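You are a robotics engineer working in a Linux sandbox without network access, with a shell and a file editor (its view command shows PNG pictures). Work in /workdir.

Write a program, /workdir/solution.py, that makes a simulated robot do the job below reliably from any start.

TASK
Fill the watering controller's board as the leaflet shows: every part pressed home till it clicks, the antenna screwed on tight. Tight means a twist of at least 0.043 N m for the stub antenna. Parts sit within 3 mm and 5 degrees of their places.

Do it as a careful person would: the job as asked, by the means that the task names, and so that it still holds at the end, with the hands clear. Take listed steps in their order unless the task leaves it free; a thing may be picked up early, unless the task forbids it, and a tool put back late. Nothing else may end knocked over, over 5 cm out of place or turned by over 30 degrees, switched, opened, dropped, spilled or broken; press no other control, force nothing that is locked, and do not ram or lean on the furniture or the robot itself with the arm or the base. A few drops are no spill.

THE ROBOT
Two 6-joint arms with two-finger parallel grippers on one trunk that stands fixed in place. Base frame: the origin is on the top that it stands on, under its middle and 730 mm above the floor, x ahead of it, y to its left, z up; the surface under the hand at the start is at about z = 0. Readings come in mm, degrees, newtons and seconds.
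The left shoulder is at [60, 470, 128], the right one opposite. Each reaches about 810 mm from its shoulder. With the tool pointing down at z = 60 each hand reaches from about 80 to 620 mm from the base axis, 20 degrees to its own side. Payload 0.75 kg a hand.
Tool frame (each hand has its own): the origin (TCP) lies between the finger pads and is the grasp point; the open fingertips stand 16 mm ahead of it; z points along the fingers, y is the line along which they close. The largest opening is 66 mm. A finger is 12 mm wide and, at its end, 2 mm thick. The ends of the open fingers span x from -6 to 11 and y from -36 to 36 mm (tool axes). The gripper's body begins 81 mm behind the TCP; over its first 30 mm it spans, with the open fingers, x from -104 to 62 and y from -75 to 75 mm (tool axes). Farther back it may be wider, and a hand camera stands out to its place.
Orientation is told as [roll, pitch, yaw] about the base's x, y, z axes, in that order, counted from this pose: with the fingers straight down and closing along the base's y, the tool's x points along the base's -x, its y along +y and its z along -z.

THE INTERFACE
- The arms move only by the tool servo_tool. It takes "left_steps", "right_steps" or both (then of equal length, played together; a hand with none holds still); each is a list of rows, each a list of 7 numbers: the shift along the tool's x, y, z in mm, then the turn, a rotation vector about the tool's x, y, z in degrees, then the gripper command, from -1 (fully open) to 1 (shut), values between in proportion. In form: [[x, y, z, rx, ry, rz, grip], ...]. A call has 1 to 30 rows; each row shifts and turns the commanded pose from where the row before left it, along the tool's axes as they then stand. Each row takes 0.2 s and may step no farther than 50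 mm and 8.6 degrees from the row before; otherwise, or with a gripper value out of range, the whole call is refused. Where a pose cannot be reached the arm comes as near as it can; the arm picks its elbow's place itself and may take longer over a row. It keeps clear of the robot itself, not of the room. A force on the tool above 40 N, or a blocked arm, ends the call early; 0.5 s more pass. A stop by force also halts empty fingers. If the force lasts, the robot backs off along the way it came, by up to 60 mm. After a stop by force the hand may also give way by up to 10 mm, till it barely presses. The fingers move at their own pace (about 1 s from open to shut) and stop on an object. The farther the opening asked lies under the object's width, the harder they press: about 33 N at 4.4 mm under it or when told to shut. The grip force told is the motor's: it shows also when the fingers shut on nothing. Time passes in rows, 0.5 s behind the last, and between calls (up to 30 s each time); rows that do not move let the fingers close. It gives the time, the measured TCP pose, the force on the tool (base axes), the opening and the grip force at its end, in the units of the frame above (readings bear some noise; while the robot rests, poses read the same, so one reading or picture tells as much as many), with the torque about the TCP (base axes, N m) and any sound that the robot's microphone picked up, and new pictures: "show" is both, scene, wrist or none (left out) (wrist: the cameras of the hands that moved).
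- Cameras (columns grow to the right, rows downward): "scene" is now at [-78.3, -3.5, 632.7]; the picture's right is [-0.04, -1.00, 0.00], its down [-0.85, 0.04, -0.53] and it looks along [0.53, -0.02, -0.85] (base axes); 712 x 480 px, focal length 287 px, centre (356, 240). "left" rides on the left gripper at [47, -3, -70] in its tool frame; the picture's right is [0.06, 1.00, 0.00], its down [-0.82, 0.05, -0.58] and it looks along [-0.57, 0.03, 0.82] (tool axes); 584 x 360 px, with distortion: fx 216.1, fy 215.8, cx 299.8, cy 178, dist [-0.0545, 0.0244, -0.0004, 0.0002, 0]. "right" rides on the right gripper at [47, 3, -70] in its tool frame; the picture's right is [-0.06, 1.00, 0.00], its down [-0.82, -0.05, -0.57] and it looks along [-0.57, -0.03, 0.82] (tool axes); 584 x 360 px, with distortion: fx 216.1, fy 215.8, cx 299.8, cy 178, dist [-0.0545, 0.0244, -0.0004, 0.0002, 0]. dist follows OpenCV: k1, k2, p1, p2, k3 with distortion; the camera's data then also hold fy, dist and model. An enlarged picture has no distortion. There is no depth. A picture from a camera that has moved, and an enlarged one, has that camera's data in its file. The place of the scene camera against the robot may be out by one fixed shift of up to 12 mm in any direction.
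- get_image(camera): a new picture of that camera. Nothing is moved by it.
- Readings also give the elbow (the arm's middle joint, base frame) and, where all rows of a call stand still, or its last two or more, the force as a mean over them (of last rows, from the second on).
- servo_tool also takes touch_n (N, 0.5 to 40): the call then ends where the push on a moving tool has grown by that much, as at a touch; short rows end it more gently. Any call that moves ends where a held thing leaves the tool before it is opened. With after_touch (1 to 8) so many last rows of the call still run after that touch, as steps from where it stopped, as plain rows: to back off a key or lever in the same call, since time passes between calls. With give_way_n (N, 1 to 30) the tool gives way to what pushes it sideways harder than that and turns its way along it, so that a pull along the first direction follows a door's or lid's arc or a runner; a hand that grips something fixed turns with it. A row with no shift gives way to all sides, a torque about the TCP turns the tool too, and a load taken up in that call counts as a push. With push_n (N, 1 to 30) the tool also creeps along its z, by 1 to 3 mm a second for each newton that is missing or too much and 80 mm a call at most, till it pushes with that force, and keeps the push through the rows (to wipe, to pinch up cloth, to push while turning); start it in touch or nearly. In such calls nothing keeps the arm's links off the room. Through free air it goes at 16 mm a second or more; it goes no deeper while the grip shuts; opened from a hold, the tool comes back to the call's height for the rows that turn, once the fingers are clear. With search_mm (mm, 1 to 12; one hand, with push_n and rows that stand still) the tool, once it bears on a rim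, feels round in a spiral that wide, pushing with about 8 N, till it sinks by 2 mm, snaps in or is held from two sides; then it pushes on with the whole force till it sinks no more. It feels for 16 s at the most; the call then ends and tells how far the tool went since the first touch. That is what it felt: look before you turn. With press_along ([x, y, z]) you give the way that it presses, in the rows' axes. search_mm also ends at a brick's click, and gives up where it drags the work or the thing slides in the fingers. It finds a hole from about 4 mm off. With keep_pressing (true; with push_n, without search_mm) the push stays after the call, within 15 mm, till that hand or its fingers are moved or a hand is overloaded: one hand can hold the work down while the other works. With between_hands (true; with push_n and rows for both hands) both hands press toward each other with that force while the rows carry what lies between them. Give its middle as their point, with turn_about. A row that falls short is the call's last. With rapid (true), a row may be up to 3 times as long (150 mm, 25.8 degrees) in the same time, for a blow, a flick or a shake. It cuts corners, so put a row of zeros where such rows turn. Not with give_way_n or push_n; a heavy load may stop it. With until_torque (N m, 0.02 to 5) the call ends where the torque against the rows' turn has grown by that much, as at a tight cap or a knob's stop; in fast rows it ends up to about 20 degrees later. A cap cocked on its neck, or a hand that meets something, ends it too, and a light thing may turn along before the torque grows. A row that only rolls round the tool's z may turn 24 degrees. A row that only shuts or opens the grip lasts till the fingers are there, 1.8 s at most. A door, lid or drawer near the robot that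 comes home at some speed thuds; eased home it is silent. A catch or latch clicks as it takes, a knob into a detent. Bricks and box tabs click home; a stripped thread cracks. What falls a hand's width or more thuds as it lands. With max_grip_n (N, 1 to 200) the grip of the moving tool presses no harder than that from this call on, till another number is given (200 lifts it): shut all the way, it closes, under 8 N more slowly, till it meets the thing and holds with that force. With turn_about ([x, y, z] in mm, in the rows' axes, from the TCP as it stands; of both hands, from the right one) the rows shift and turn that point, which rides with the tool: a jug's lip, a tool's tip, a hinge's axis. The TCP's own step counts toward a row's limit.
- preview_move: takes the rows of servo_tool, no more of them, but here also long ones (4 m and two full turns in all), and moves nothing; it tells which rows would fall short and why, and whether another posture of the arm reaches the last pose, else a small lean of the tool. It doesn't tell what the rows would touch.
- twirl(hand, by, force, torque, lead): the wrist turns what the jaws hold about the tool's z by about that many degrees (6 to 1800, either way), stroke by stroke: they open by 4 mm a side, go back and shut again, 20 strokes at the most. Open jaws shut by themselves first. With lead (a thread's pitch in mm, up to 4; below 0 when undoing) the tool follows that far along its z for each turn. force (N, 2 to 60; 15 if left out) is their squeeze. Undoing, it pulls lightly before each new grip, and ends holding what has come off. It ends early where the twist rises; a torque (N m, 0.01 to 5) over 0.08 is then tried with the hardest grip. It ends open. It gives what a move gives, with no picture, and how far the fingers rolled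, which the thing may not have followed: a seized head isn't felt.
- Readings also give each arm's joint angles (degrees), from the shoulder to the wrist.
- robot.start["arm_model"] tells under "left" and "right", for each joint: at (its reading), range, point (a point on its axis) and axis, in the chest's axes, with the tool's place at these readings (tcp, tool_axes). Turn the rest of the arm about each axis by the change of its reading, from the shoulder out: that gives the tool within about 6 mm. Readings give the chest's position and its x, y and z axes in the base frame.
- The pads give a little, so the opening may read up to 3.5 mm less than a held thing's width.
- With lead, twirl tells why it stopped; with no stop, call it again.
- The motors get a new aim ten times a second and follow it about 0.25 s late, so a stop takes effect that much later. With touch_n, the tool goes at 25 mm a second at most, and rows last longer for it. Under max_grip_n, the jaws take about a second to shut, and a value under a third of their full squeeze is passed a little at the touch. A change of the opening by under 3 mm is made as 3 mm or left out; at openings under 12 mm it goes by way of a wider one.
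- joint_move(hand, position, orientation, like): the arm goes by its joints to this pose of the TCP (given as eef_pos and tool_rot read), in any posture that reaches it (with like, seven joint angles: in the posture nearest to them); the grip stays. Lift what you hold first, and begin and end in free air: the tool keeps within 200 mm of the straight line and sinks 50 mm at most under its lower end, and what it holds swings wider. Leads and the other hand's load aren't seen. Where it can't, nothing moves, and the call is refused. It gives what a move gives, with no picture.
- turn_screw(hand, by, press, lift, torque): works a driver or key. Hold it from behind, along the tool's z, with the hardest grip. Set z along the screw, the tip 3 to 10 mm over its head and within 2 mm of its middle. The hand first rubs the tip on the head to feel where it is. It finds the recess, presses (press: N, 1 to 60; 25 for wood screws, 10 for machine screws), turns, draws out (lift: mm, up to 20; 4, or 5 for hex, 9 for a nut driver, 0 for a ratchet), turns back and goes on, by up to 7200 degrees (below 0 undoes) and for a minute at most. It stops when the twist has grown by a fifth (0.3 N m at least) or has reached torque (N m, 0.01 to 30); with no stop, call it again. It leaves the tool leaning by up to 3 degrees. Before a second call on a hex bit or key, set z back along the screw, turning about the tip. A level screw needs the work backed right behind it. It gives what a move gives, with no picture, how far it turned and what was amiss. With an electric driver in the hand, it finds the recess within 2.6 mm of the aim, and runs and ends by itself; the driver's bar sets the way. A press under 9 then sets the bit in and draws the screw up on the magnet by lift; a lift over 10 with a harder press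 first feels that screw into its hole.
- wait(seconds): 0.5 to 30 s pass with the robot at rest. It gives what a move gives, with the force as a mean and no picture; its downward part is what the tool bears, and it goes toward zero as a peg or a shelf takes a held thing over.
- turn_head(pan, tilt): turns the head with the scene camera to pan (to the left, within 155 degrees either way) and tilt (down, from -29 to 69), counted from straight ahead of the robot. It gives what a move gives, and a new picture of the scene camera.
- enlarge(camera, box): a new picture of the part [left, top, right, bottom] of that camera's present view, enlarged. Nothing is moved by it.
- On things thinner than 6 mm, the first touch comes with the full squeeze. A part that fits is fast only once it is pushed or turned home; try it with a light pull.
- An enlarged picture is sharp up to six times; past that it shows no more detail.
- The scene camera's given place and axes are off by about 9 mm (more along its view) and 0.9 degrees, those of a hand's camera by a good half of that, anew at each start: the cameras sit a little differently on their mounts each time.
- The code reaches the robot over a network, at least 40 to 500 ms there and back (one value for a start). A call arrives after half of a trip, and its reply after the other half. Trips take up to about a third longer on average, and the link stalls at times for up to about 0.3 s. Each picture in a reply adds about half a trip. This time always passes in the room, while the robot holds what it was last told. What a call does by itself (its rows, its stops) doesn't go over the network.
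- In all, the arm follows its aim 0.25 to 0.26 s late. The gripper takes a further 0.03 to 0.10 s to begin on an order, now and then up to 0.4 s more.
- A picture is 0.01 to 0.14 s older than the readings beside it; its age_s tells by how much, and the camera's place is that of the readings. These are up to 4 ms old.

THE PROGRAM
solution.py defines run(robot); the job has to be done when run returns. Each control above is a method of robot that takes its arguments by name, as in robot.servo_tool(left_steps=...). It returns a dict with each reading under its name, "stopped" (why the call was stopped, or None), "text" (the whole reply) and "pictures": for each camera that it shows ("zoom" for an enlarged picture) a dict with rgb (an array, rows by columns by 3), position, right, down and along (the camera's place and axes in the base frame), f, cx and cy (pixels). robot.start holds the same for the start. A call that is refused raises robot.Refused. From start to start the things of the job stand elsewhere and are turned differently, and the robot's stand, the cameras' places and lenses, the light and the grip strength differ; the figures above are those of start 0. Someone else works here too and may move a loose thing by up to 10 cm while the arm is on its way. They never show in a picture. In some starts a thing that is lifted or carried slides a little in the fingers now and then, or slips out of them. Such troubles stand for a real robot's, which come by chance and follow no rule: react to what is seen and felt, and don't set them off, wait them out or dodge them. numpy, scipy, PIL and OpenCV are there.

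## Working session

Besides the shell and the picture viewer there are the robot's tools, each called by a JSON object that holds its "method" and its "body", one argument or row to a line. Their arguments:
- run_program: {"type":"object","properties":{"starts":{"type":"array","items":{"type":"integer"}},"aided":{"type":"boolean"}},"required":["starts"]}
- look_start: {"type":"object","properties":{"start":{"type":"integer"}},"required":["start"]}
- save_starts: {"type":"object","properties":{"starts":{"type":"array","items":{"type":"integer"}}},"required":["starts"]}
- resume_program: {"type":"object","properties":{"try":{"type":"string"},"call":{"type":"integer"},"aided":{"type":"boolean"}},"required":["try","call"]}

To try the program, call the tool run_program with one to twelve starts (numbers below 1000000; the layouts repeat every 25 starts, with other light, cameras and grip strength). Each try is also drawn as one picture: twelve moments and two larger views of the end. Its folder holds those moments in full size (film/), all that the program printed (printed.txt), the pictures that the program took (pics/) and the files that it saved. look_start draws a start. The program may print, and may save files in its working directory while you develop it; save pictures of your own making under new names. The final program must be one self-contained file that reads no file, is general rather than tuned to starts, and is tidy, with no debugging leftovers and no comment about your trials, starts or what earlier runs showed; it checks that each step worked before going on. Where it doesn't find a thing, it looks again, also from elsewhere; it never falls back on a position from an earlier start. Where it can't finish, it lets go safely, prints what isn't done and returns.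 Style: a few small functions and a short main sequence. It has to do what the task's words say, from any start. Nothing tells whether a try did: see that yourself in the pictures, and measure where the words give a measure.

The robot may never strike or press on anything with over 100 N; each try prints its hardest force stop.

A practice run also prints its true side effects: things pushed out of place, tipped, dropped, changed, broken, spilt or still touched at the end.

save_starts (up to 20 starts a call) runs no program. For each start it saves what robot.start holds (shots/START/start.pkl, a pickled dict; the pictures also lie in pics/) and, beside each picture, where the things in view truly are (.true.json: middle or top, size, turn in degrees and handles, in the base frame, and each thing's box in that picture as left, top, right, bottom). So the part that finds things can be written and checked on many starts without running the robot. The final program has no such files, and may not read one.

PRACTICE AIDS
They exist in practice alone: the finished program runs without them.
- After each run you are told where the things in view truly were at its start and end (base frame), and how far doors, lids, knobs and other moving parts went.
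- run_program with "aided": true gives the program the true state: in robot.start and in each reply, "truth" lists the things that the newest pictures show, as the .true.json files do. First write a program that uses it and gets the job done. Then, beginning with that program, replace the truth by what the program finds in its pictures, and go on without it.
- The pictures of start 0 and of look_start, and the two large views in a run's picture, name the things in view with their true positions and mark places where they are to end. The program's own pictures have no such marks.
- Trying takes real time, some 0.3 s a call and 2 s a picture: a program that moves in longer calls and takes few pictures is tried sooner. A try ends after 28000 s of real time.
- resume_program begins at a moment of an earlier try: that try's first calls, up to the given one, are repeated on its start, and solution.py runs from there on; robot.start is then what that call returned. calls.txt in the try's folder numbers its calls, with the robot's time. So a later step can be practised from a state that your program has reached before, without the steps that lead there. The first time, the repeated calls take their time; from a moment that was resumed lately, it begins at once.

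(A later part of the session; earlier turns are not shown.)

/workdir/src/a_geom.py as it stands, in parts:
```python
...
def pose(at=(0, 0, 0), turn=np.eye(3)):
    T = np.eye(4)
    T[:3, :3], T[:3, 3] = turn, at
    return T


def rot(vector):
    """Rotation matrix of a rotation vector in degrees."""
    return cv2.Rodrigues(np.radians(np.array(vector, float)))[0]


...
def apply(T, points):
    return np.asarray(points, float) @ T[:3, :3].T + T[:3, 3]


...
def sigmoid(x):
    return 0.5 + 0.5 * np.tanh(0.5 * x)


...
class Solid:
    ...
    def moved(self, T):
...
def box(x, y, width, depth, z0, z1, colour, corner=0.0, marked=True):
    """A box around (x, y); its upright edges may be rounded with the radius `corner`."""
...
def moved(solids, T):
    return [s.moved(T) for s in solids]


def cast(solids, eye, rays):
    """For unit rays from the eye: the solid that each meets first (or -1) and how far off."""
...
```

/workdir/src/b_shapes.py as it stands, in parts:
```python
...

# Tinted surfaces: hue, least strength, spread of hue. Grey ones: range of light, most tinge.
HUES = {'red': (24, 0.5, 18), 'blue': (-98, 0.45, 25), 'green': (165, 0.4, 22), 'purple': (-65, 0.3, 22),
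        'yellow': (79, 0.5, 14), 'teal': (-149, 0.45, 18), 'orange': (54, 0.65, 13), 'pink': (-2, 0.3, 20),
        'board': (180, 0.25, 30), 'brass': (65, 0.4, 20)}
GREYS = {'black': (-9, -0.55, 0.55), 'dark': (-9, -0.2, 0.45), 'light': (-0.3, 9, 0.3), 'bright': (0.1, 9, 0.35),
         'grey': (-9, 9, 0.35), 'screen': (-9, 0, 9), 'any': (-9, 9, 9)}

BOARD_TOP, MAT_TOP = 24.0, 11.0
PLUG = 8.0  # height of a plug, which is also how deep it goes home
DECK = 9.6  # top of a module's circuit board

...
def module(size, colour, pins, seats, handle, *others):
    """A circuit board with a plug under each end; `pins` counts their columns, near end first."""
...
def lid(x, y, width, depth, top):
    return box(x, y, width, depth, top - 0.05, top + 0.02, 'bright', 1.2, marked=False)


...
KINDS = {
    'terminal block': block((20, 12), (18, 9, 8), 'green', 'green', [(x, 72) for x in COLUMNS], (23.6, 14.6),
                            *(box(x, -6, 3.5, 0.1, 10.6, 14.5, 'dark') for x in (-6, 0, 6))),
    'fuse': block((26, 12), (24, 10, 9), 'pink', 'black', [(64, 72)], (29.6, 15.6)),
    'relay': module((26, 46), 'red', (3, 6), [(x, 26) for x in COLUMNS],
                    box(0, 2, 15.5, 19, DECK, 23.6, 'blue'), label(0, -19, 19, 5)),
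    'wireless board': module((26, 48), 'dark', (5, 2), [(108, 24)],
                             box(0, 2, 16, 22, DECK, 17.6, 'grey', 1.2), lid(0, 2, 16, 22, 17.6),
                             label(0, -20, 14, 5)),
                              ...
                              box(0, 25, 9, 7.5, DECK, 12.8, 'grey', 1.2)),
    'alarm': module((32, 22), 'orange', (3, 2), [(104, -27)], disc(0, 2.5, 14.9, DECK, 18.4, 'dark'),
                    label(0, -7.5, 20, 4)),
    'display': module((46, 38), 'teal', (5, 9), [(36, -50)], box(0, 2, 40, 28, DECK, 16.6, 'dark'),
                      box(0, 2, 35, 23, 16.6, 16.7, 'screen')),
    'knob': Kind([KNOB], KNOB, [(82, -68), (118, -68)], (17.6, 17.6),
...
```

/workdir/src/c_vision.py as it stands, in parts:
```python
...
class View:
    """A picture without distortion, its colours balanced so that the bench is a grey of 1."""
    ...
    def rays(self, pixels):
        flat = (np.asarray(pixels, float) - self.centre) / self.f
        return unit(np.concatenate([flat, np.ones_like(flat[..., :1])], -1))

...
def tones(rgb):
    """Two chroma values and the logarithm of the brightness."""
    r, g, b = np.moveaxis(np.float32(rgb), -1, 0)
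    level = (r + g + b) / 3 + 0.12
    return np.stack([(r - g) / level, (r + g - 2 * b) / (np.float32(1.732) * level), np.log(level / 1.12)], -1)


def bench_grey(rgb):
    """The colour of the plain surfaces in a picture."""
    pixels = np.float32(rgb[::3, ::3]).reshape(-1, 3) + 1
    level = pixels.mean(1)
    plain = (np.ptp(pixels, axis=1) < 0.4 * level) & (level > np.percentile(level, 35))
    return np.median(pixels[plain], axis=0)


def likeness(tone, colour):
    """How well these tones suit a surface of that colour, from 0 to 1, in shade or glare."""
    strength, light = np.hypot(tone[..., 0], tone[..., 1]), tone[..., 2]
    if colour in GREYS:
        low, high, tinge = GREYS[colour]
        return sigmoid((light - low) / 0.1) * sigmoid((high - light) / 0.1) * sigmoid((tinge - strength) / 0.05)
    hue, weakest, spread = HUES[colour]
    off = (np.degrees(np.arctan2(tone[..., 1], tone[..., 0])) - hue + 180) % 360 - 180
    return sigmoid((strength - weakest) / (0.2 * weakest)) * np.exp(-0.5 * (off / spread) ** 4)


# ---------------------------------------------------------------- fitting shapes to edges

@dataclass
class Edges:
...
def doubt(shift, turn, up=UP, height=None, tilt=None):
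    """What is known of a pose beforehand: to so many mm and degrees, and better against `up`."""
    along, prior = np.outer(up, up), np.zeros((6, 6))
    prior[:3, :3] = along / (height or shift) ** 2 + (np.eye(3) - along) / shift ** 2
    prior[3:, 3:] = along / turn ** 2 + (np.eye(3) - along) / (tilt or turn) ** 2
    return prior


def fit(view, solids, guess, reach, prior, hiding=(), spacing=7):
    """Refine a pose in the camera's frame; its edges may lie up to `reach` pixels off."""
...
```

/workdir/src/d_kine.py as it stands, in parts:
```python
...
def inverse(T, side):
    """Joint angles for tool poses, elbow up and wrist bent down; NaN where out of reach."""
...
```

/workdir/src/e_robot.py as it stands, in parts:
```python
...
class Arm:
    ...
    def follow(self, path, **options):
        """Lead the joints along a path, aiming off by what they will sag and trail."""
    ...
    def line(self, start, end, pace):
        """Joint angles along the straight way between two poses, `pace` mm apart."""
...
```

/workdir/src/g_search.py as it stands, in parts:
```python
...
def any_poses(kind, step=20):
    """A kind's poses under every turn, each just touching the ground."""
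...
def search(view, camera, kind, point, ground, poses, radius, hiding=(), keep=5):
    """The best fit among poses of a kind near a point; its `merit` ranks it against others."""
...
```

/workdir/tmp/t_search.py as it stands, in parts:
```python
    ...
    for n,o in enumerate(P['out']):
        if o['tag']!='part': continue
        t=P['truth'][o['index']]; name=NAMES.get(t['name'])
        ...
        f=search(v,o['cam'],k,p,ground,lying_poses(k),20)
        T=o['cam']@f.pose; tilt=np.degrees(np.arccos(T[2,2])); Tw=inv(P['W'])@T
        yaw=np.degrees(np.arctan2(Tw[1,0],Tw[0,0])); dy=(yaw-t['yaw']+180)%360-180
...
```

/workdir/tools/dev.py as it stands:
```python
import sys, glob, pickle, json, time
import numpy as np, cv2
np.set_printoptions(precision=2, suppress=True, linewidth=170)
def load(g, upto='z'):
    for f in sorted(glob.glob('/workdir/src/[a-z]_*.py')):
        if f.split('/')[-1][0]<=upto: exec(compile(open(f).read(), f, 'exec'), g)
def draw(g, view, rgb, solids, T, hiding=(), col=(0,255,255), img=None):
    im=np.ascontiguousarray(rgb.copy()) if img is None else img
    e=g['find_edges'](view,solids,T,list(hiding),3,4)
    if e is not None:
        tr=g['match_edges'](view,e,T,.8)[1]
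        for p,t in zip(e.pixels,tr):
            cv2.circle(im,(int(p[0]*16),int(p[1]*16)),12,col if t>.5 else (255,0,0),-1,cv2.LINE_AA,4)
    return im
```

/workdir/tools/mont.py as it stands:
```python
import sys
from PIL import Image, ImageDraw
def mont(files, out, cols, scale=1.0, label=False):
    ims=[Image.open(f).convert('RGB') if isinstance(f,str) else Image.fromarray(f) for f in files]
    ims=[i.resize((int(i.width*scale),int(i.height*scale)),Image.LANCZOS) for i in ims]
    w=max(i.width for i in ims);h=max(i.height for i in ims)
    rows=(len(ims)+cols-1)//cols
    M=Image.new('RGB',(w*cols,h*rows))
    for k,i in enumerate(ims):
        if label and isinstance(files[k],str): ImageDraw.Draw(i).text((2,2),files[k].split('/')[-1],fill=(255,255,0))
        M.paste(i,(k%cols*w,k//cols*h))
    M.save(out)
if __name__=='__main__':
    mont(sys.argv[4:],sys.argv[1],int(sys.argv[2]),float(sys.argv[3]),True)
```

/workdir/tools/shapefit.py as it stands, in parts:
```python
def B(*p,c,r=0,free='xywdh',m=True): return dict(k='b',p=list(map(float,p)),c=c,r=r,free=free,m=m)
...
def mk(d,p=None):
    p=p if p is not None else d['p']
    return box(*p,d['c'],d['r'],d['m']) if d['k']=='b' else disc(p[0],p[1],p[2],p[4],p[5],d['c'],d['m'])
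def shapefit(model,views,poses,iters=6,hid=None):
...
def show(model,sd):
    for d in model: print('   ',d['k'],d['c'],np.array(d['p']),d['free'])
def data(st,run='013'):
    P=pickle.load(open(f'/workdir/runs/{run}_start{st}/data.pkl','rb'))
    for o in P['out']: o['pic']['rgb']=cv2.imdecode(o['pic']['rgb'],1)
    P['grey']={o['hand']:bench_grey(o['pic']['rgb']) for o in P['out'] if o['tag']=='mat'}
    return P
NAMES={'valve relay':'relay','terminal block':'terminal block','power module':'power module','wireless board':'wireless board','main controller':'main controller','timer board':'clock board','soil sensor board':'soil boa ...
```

```bash
cd /workdir
cat > tmp/t2.py <<'E'
import sys; sys.path.insert(0,'tools')
from dev import *
from mont import mont
load(globals(),'g'); exec(open('tools/shapefit.py').read())
# wifi: refit from truth poses where flat, from searched poses otherwise
model=[B(0,0,26,48,8,9.6,c='any',r=1.5,free=''),B(0,6,16,20,9.6,17.6,c='any',r=1.2),B(0,-18.5,13,5.1,0,8,c='black',free='w'),B(0,18.5,5.4,5.1,0,8,c='black',free='w')]
k=KINDS['wireless board']; views=[];poses=[];pics=[]
for st in (0,4,12,13,17,18,23):
    P=data(st)
    for n,o in enumerate(P['out']):
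        if o['tag']=='part' and P['truth'][o['index']]['name']=='wireless board':
            t=P['truth'][o['index']]; v=View(o['pic'],bench_grey(o['pic']['rgb'])); p=apply(P['W'],t['centre'])
            S=[mk(d) for d in model]; best=None
            for az in range(0,360,30 if t['tilt'] else 400):
              for dy in (0,) if t['tilt']<5 else range(0,360,180):
                R=P['W'][:3,:3]@rot([0,0,t['yaw']+dy])@rot(t['tilt']*np.array([np.cos(np.radians(az)),np.sin(np.radians(az)),0]))
                f=fit(v,S,inv(o['cam'])@pose(p-R@k.middle,R),16,doubt(4,6))
                if best is None or f.score>best.score: best=f
            views.append(v);poses.append(best.pose);pics.append(o['pic']['rgb'])
sc,sd=shapefit(model,views,poses); print(sc); show(model,sd)
S=[mk(d) for d in model]
mont([draw(globals(),v,p,S,T)[20:340,130:450] for v,p,T in zip(views,pics,poses)],'tmp/a.png',5,.8)
E
python tmp/t2.py
```

```text
[0.7  0.72 0.73 0.77 0.79 0.83 0.8  0.71 0.75 0.75 0.7  0.74 0.7  0.81]
    b any [ 0.   0.  26.  48.   8.   9.6] 
    b any [ 0.03  5.29 17.19 19.68  9.6  17.62] xywdh
    b black [  0.   -18.5   13.11   5.1    0.     8.  ] w
    b black [ 0.   18.5   5.41  5.1   0.    8.  ] w
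```

View /workdir/tmp/a.png

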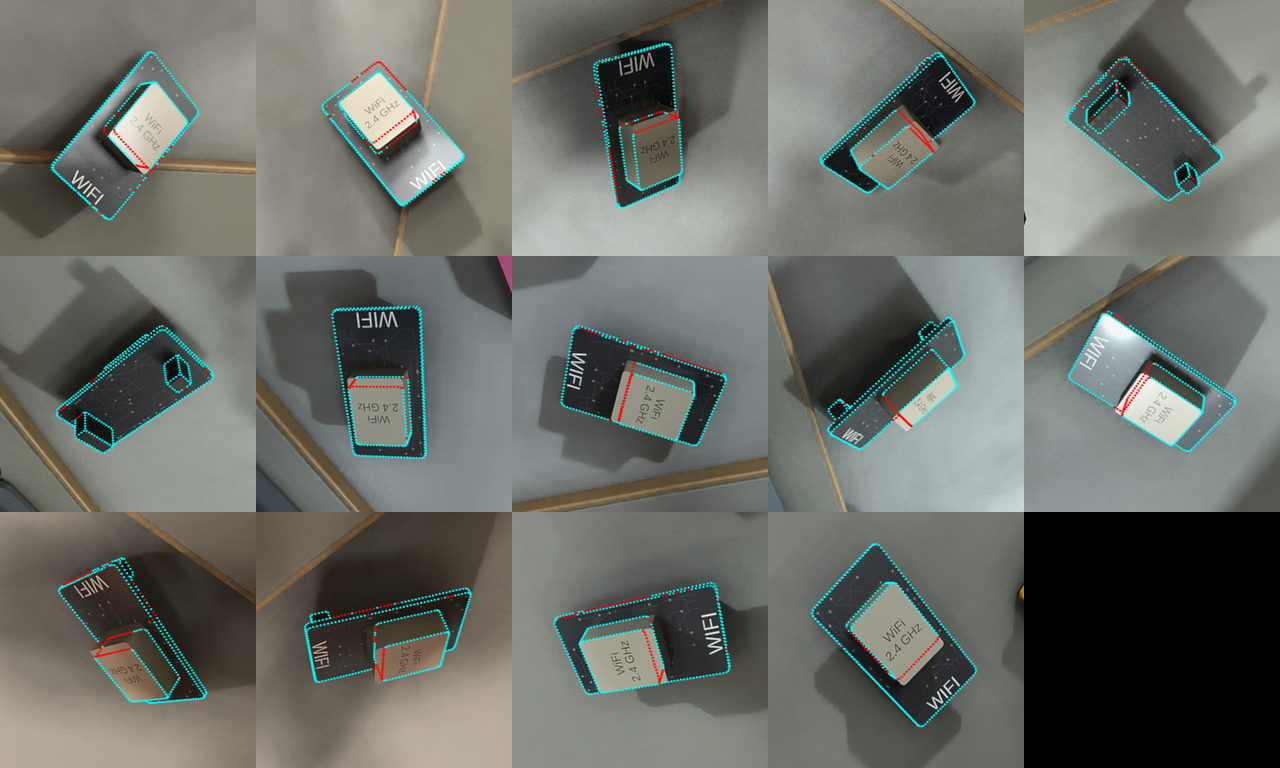

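```bash
cd /workdir && sed -i 's/B(0,6,16,20,9.6/B(0,4,17,22,9.6/' tmp/t2.py && python tmp/t2.py && python - <<'E'
import re
s=open('/workdir/src/b_shapes.py').read()
s=s.replace("box(0, 2, 16, 22, DECK, 17.6, 'grey', 1.2), lid(0, 2, 16, 22, 17.6)","box(0, 4, 17, 22, DECK, 17.6, 'grey', 1.2), lid(0, 4, 17, 22, 17.6)")
open('/workdir/src/b_shapes.py','w').write(s)
E
cat > tmp/ref.py <<'E'
import sys; sys.path.insert(0,'tools')
from dev import *
import copy
load(globals(),'g'); exec(open('tools/shapefit.py').read())
ref={}
for st in map(int,sys.argv[1].split(',')):
    P=data(st)
    for n,o in enumerate(P['out']):
        if o['tag']!='part' or (st==17 and 9<=n<=20) or (st,n) in((13,17),(13,18)): continue
        t=P['truth'][o['index']]; name=NAMES.get(t['name'])
        if not name: continue
        k=KINDS[name]; v=View(o['pic'],bench_grey(o['pic']['rgb'])); p=apply(P['W'],t['centre'])
        S=[copy.copy(s) for s in k.solids]
        for s in S: s.colour='any'
        best=None
        for az in range(0,360,30 if t['tilt']>2 else 400):
          for dy in (0,) if t['tilt']<60 else range(0,360,90):
            if t['tilt']>60 and az%90: continue
            R=P['W'][:3,:3]@rot([0,0,t['yaw']+dy])@rot(t['tilt']*np.array([np.cos(np.radians(az)),np.sin(np.radians(az)),0]))
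            f=fit(v,S if t['tilt']<60 else k.solids,inv(o['cam'])@pose(p-R@k.middle,R),16,doubt(4,4))
            if best is None or f.score>best.score: best=f
        ref[st,n]=(name,best.pose,best.score)
pickle.dump(ref,open('tmp/ref%s.pkl'%sys.argv[2],'wb'))
E
export OMP_NUM_THREADS=1 OPENBLAS_NUM_THREADS=1; time (python tmp/ref.py 0,4,12,13 a  & python tmp/ref.py 17,18,23 b; wait)
cat > tmp/t3.py <<'E'
import sys; sys.path.insert(0,'tools')
from dev import *
load(globals(),'g'); exec(open('tools/shapefit.py').read())
ref={**pickle.load(open('tmp/refa.pkl','rb')),**pickle.load(open('tmp/refb.pkl','rb'))}
by={}; tone={}
for st in (0,4,12,13,17,18,23):
    P=data(st)
    for (s,n),(name,T,sc) in ref.items():
        if s!=st: continue
        by.setdefault(name,[]).append(sc)
        o=P['out'][n]; v=View(o['pic'],bench_grey(o['pic']['rgb'])); k=KINDS[name]
        px=np.dstack(np.meshgrid(np.arange(100,484,4),np.arange(0,360,4))).reshape(-1,2)
        first=cast(moved(k.solids,T),np.zeros(3),v.rays(px))[0]
        for i,s_ in enumerate(k.solids): tone.setdefault((name,s_.colour),[]).append(v.tones[px[first==i,1],px[first==i,0]])
        tone.setdefault(('bench','-'),[]).append(v.tones[px[first<0,1],px[first<0,0]][::10])
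for n,s in by.items(): print(n,np.percentile(s,[0,10,50]))
import matplotlib; matplotlib.use('Agg'); import matplotlib.pyplot as plt
keys=[k for k in tone if k[1] in HUES or k[0]=='bench' or k in(('wireless board','dark'),('soil board','light'),('display','dark'))]
fig,ax=plt.subplots(4,4,figsize=(14,10))
for a,k in zip(ax.flat,keys):
    t=np.vstack(tone[k]); t=t[np.random.permutation(len(t))[:4000]]
    hue=np.degrees(np.arctan2(t[:,1],t[:,0])); off=(hue-HUES.get(k[1],(0,))[0]+180)%360-180
    a.scatter(t[:,2],np.hypot(t[:,0],t[:,1]),c=np.clip(off,-40,40),s=2,cmap='jet',vmin=-40,vmax=40); a.set_title(str(k),fontsize=9); a.set_xlim(-1.6,1); a.set_ylim(0,1.4); a.grid()
plt.tight_layout(); plt.savefig('tmp/a.png',dpi=85)
E
python tmp/t3.py
```

```text
[0.74 0.76 0.79 0.85 0.79 0.83 0.84 0.77 0.82 0.81 0.76 0.79 0.74 0.83]
    b any [ 0.   0.  26.  48.   8.   9.6] 
    b any [ 0.04  4.06 17.18 22.17  9.6  17.62] xywdh
    b black [  0.   -18.5   13.11   5.1    0.     8.  ] w
    b black [ 0.  18.5  5.4  5.1  0.   8. ] w
relay [0.62 0.79 0.83]
main controller [0.77 0.78 0.81]
terminal block [0.53 0.78 0.86]
clock board [0.74 0.81 0.82]
soil board [0.31 0.35 0.81]
wireless board [0.74 0.75 0.8 ]
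alarm [0.76 0.8  0.83]
power module [0.75 0.79 0.81]
display [0.53 0.64 0.7 ]
real	0m11.530s
user	0m20.302s
sys	0m0.147s
Traceback (most recent call last):
  File "/workdir/tmp/t3.py", line 17, in <module>
    import matplotlib; matplotlib.use('Agg'); import matplotlib.pyplot as plt
    ^^^^^^^^^^^^^^^^^
ModuleNotFoundError: No module named 'matplotlib'
```

```bash
cd /workdir && python - <<'E'
s=open('tmp/t3.py').read()
s=s[:s.index('import matplotlib')]+'''
keys=[k for k in tone if k[1] in HUES or k[0]=='bench' or k in(('wireless board','dark'),('soil board','light'),('display','dark'))]
ims=[]
for k in keys:
    t=np.vstack(tone[k]); t=t[np.random.permutation(len(t))[:5000]]
    hue=np.degrees(np.arctan2(t[:,1],t[:,0])); off=(hue-HUES.get(k[1],(0,))[0]+180)%360-180
    im=np.full((210,260,3),255,np.uint8); c=cv2.applyColorMap(np.uint8(np.clip(off/40,-1,1)*127+128)[:,None],cv2.COLORMAP_JET)[:,0,::-1]
    for x in np.arange(-1.5,1,.5): cv2.line(im,(int(160+100*x),0),(int(160+100*x),210),(200,200,200) if x else (0,0,0))
    for y in np.arange(0,1.4,.25): cv2.line(im,(0,int(209-150*y)),(260,int(209-150*y)),(200,200,200))
    X=np.clip(160+100*t[:,2],0,259).astype(int);Y=np.clip(209-150*np.hypot(t[:,0],t[:,1]),0,209).astype(int); im[Y,X]=c
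    cv2.putText(im,' '.join(k),(3,12),0,.45,(0,0,0)); im[:,-1]=0; ims.append(im)
from mont import mont
mont(ims,'tmp/a.png',5,1)
'''
open('tmp/t3.py','w').write(s)
E
python tmp/t3.py >/dev/null
```

```text
(no output)
```

View /workdir/tmp/a.png

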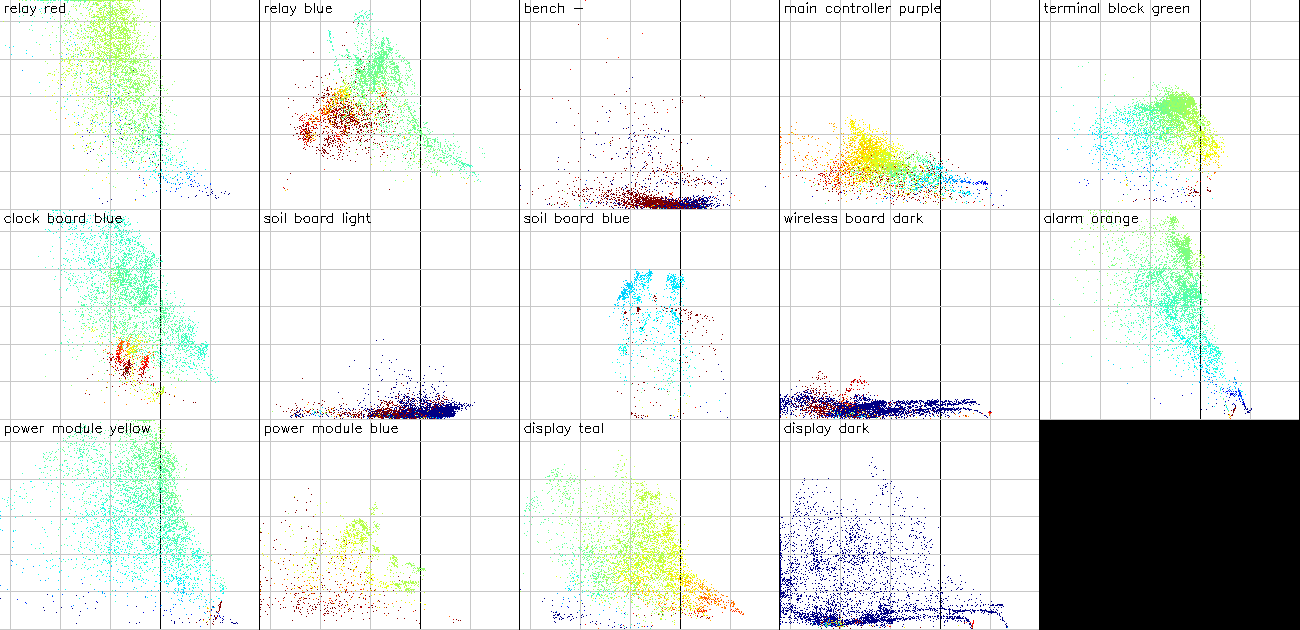

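```bash
cd /workdir && python - <<'E'
s=open('src/b_shapes.py').read()
a=s.index('# Tinted surfaces'); b=s.index('BOARD_TOP, MAT_TOP')
s=s[:a]+'''# Tinted surfaces: hue, least strength, spread of hue.
HUES = {'red': (20, 0.5, 20), 'blue': (-102, 0.45, 25), 'indigo': (-80, 0.4, 38), 'green': (162, 0.4, 22),
        'purple': (-65, 0.25, 24), 'yellow': (75, 0.5, 14), 'teal': (-145, 0.35, 22), 'orange': (50, 0.65, 15),
        'pink': (-2, 0.3, 20), 'board': (180, 0.25, 30), 'brass': (65, 0.4, 20)}
# Grey surfaces: range of brightness, most tinge, and how well any tone may suit them in glare.
GREYS = {'black': (-9, -0.55, 0.55, 0), 'dark': (-9, -0.2, 0.45, 0), 'light': (-0.3, 9, 0.3, 0.1),
         'bright': (0.1, 9, 0.35, 0.3), 'grey': (-9, 9, 0.35, 0), 'gloss': (-9, -0.4, 0.3, 0.4),
         'screen': (-9, -0.4, 9, 0.5), 'any': (-9, 9, 9, 1)}

'''+s[b:]
s=s.replace("box(0, 2, 15.5, 19, DECK, 23.6, 'blue')","box(0, 2, 15.5, 19, DECK, 23.6, 'indigo')")
s=s.replace("module((26, 48), 'dark'","module((26, 48), 'gloss'").replace("DECK, 16.6, 'dark')","DECK, 16.6, 'screen')").replace("16.6, 16.7, 'screen')","16.6, 16.7, 'gloss')")
s=s.replace("DECK, 18.4, 'dark')","DECK, 18.4, 'screen')")
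open('src/b_shapes.py','w').write(s)
s=open('src/c_vision.py').read()
a=s.index("    if colour in GREYS:"); b=s.index("\n\n# ---------------------------------------------------------------- fitting")
s=s[:a]+'''    if colour in GREYS:
        low, high, tinge, least = GREYS[colour]
        like = sigmoid((light - low) / 0.1) * sigmoid((high - light) / 0.1) * sigmoid((tinge - strength) / 0.05)
        return np.maximum(like, least * sigmoid((max(tinge, 0.3) - strength) / 0.05))
    hue, weakest, spread = HUES[colour]
    weakest = np.maximum(weakest * np.exp(-1.6 * np.maximum(light + 0.5, 0)), 0.13)
    off = (np.degrees(np.arctan2(tone[..., 1], tone[..., 0])) - hue + 180) % 360 - 180
    return sigmoid((strength - weakest) / (0.2 * weakest)) * np.exp(-0.5 * (off / spread) ** 4)
'''+s[b:]
open('src/c_vision.py','w').write(s)
s=open('tmp/t_search.py').read()
s=s.replace("if o['tag']!='part': continue","if o['tag']!='part' or (st==17 and 9<=n<=20) or (st,n) in((13,17),(13,18)): continue")
s=s.replace("        T=o['cam']@f.pose;","        if f.score<.66 and len(sys.argv)>3: f=max(f,search(v,o['cam'],k,p,ground,any_poses(k),20,keep=8),key=lambda f:f.merit)\n        T=o['cam']@f.pose;")
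open('tmp/t_search.py','w').write(s)
E
export OMP_NUM_THREADS=1 OPENBLAS_NUM_THREADS=1; time (python tmp/t_search.py 0,4,12,13 a 1 > tmp/o1 2>&1 & python tmp/t_search.py 17,18,23 b 1 > tmp/o2 2>&1; wait); cat tmp/o1 tmp/o2
```

```text
0 23 wireless board 0.46 455 [ 2.04 -3.54  7.99] -6 26 17 5.5
0 24 alarm 0.6 283 [1.13 0.16 1.32] 0 0 0 3.1
0 30 display 0.59 833 [ 0.78 -0.46  0.78] -1 0 7 7.4
0 31 display 0.61 988 [-0.66 -0.34 -1.92] -1 2 7 7.6
0 36 terminal block 0.93 937 [ 6.28  7.17 11.91] -180 93 90 0.2
4 30 display 0.59 971 [0.1  0.05 1.28] 0 1 0 7.7
12 27 display 0.5 664 [-2.46  0.55  1.3 ] 0 1 0 8.3
13 23 display 0.48 603 [0.38 0.39 1.42] -1 1 0 8.7
13 36 terminal block 0.9 689 [-0.09  1.39 -0.11] -180 84 90 0.2
118
17 25 display 0.77 1385 [ 0.28  0.52 -0.3 ] 0 8 0 0.5
18 27 wireless board 0.43 347 [15.79 -6.13  3.7 ] 28 155 38 6.1
18 30 terminal block 0.88 606 [-0.13  2.44  1.22] 179 97 90 0.2
23 11 relay 0.84 1505 [ 1.41 -2.64  2.99] -1 0 0 0.8
23 20 relay 0.71 985 [4.08 0.94 0.28] 1 18 18 0.6
23 21 soil board 0.72 378 [4.66 1.24 0.29] 2 124 124 0.5
23 22 soil board 0.75 376 [4.81 0.84 0.28] 2 124 124 0.5
23 35 display 0.55 594 [ 0.44 -0.1   0.65] 0 0 0 7.7
78
real	2m1.306s
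user	3m9.485s
sys	0m0.172s
```

```bash
cd /workdir && python tmp/show.py 0:23 0:36 0:37 18:27 0:30 0:31 17:25 4:30 12:27 23:11; python - <<'E'
import sys; sys.path.insert(0,'/workdir/tools')
from dev import *
load(globals(),'g'); exec(open('/workdir/tools/shapefit.py').read())
P=data(0)
for n in (34,35,36,37,38,39):
    o=P['out'][n]; print(n,P['truth'][o['index']]['centre'],o['cam'][:3,3],inverse(o['cam']@inv(o['mount']),1))
E
```

```text
34 [465.0, -76.0, 17.0] [ 524.5  -109.59  151.9 ] [  40.27   49.52   38.53    8.06   94.79 -125.08]
35 [465.0, -76.0, 17.0] [455.48 -49.08 168.53] [  54.81   37.01   64.66  -23.85   74.3  -137.53]
36 [458.0, -22.0, 17.0] [438.62  15.29 168.46] [ 50.    47.03  41.81  -4.43  84.81 138.18]
37 [458.0, -22.0, 17.0] [373.5   -6.12 143.97] [ 54.66  46.46  45.16 -15.56  81.23  69.27]Traceback (most recent call last):
  File "<stdin>", line 6, in <module>
IndexError: list index out of range
```

View /workdir/tmp/a.png

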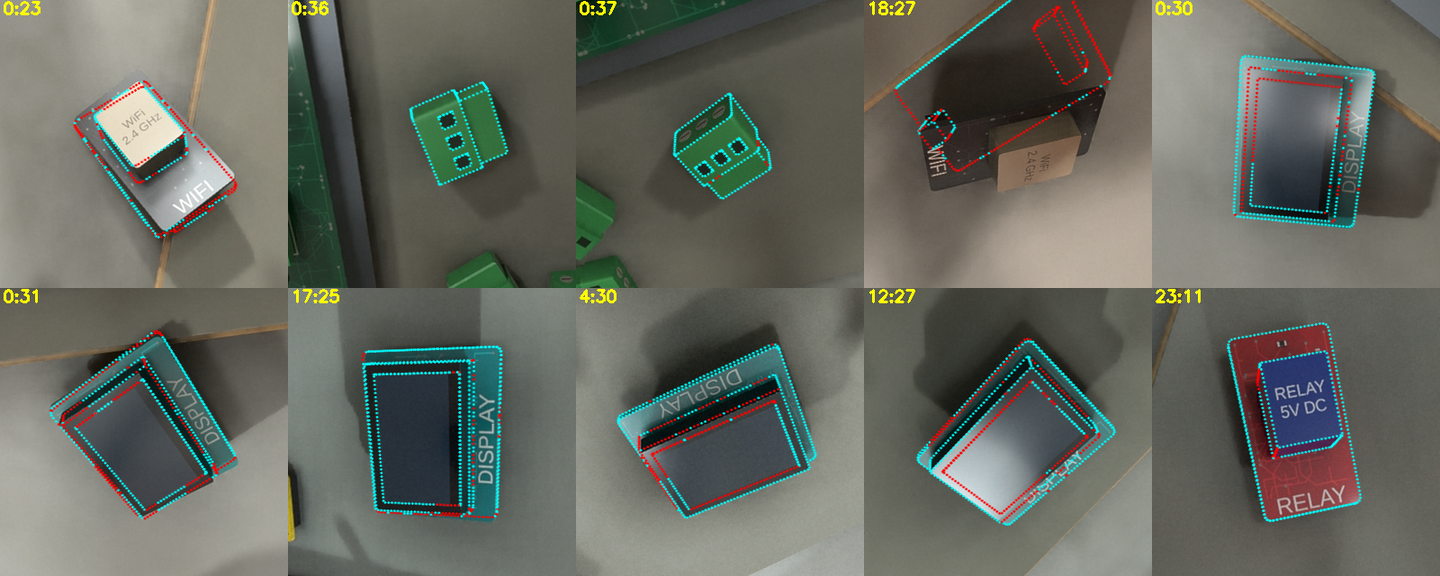

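```bash
cd /workdir && cat > tmp/t2.py <<'E'
import sys; sys.path.insert(0,'tools')
from dev import *
from mont import mont
load(globals(),'g'); exec(open('tools/shapefit.py').read())
ref={**pickle.load(open('tmp/refa.pkl','rb')),**pickle.load(open('tmp/refb.pkl','rb'))}
model=[B(0,0,46,38,8,9.6,c='any',r=1.5,free=''),B(0,2,40,28,9.6,16.6,c='any'),B(0,3.7,37.5,22.5,16.6,16.7,c='any',free='ywd'),B(-17.5,0,5.1,13,0,8,c='black',free=''),B(17.5,0,5.1,23.2,0,8,c='black',free='')]
views=[];poses=[];pics=[]
for st in (0,4,12,13,17,18,23):
    P=data(st)
    for (s,n),(name,T,sc) in ref.items():
        if s==st and name=='display':
            o=P['out'][n]; views.append(View(o['pic'],bench_grey(o['pic']['rgb'])));poses.append(T);pics.append(o['pic']['rgb'])
sc,sd=shapefit(model,views,poses,8); print(sc); show(model,sd)
S=[mk(d) for d in model]
mont([p[20:340,130:450] for p in pics[:4]]+[draw(globals(),v,p,S,T)[20:340,130:450] for v,p,T in zip(views,pics,poses)][:4]+[p[20:340,130:450] for p in pics[8:12]],'tmp/a.png',4,1)
E
python tmp/t2.py
```

```text
[0.8  0.8  0.79 0.84 0.82 0.52 0.86 0.74 0.8  0.81 0.83 0.82 0.83 0.82]
    b any [ 0.   0.  46.  38.   8.   9.6] 
    b any [ 0.    2.54 39.8  26.8   9.6  16.3 ] xywdh
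    b any [ 0.    4.12 39.83 23.8  16.6  16.7 ] ywd
    b black [-17.5   0.    5.1  13.    0.    8. ] 
    b black [17.5  0.   5.1 23.2  0.   8. ] 
```

View /workdir/tmp/a.png

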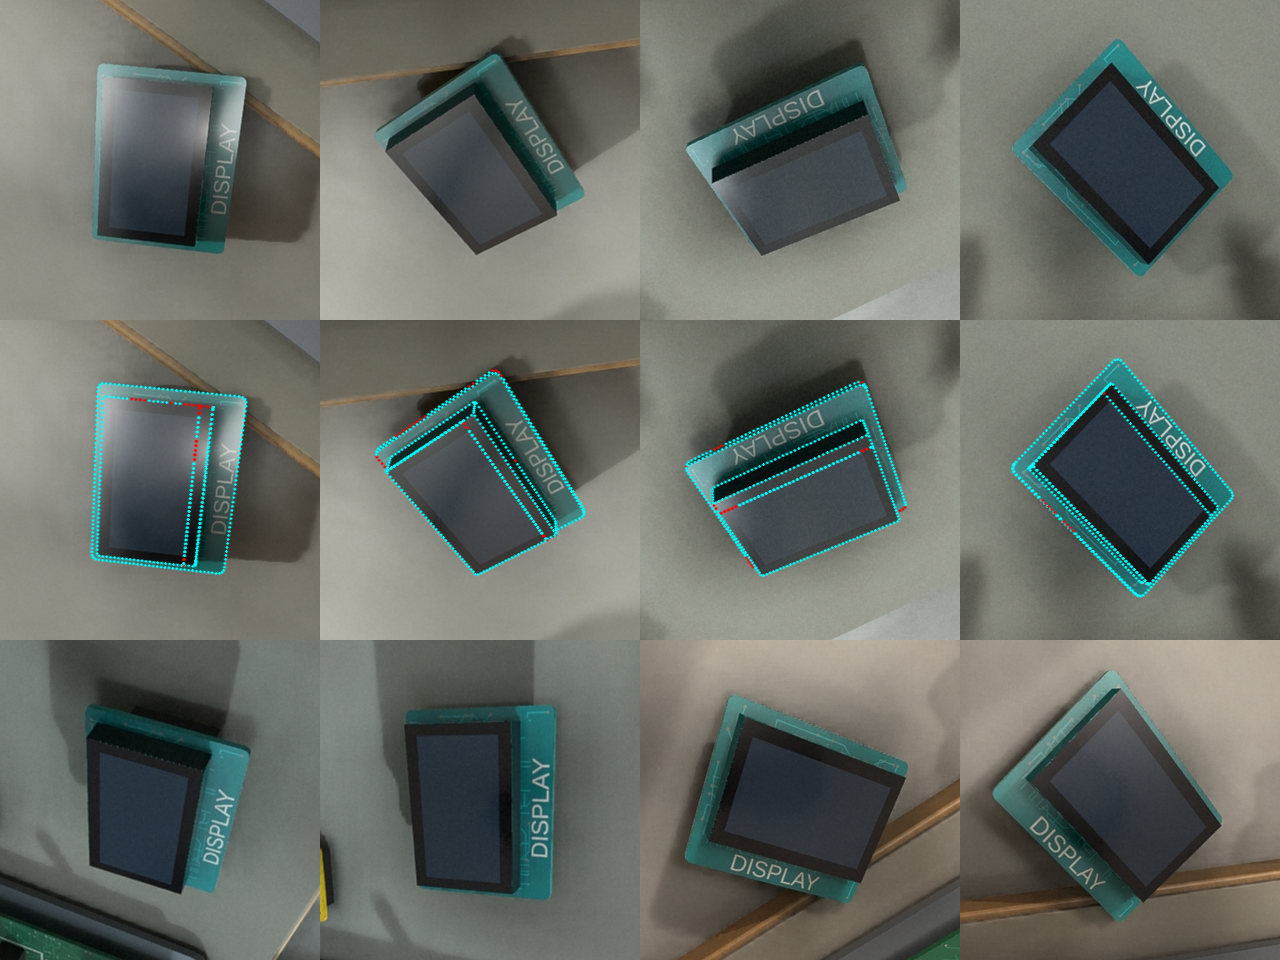

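```bash
cd /workdir && sed -i "s/B(0,3.7,37.5,22.5,16.6,16.7,c='any',free='ywd'),//; s/B(0,2,40,28,9.6,16.6,c='any')/B(0,3,40,26,9.6,16.6,c='any')/" tmp/t2.py && python tmp/t2.py; cat > tmp/t4.py <<'E'
import sys; sys.path.insert(0,'tools')
from dev import *
from mont import mont
load(globals(),'g'); exec(open('tools/shapefit.py').read())
P=data(12); mont([o['pic']['rgb'] for o in P['out'][3:6]+P['out'][:3]],'tmp/a.png',3,.8)
E
python tmp/t4.py
```

```text
[0.81 0.8  0.83 0.83 0.81 0.76 0.85 0.75 0.82 0.8  0.82 0.83 0.84 0.82]
    b any [ 0.   0.  46.  38.   8.   9.6] 
    b any [ 0.02  2.55 39.91 26.9   9.6  16.11] xywdh
    b black [-17.5   0.    5.1  13.    0.    8. ] 
    b black [17.5  0.   5.1 23.2  0.   8. ] 
```

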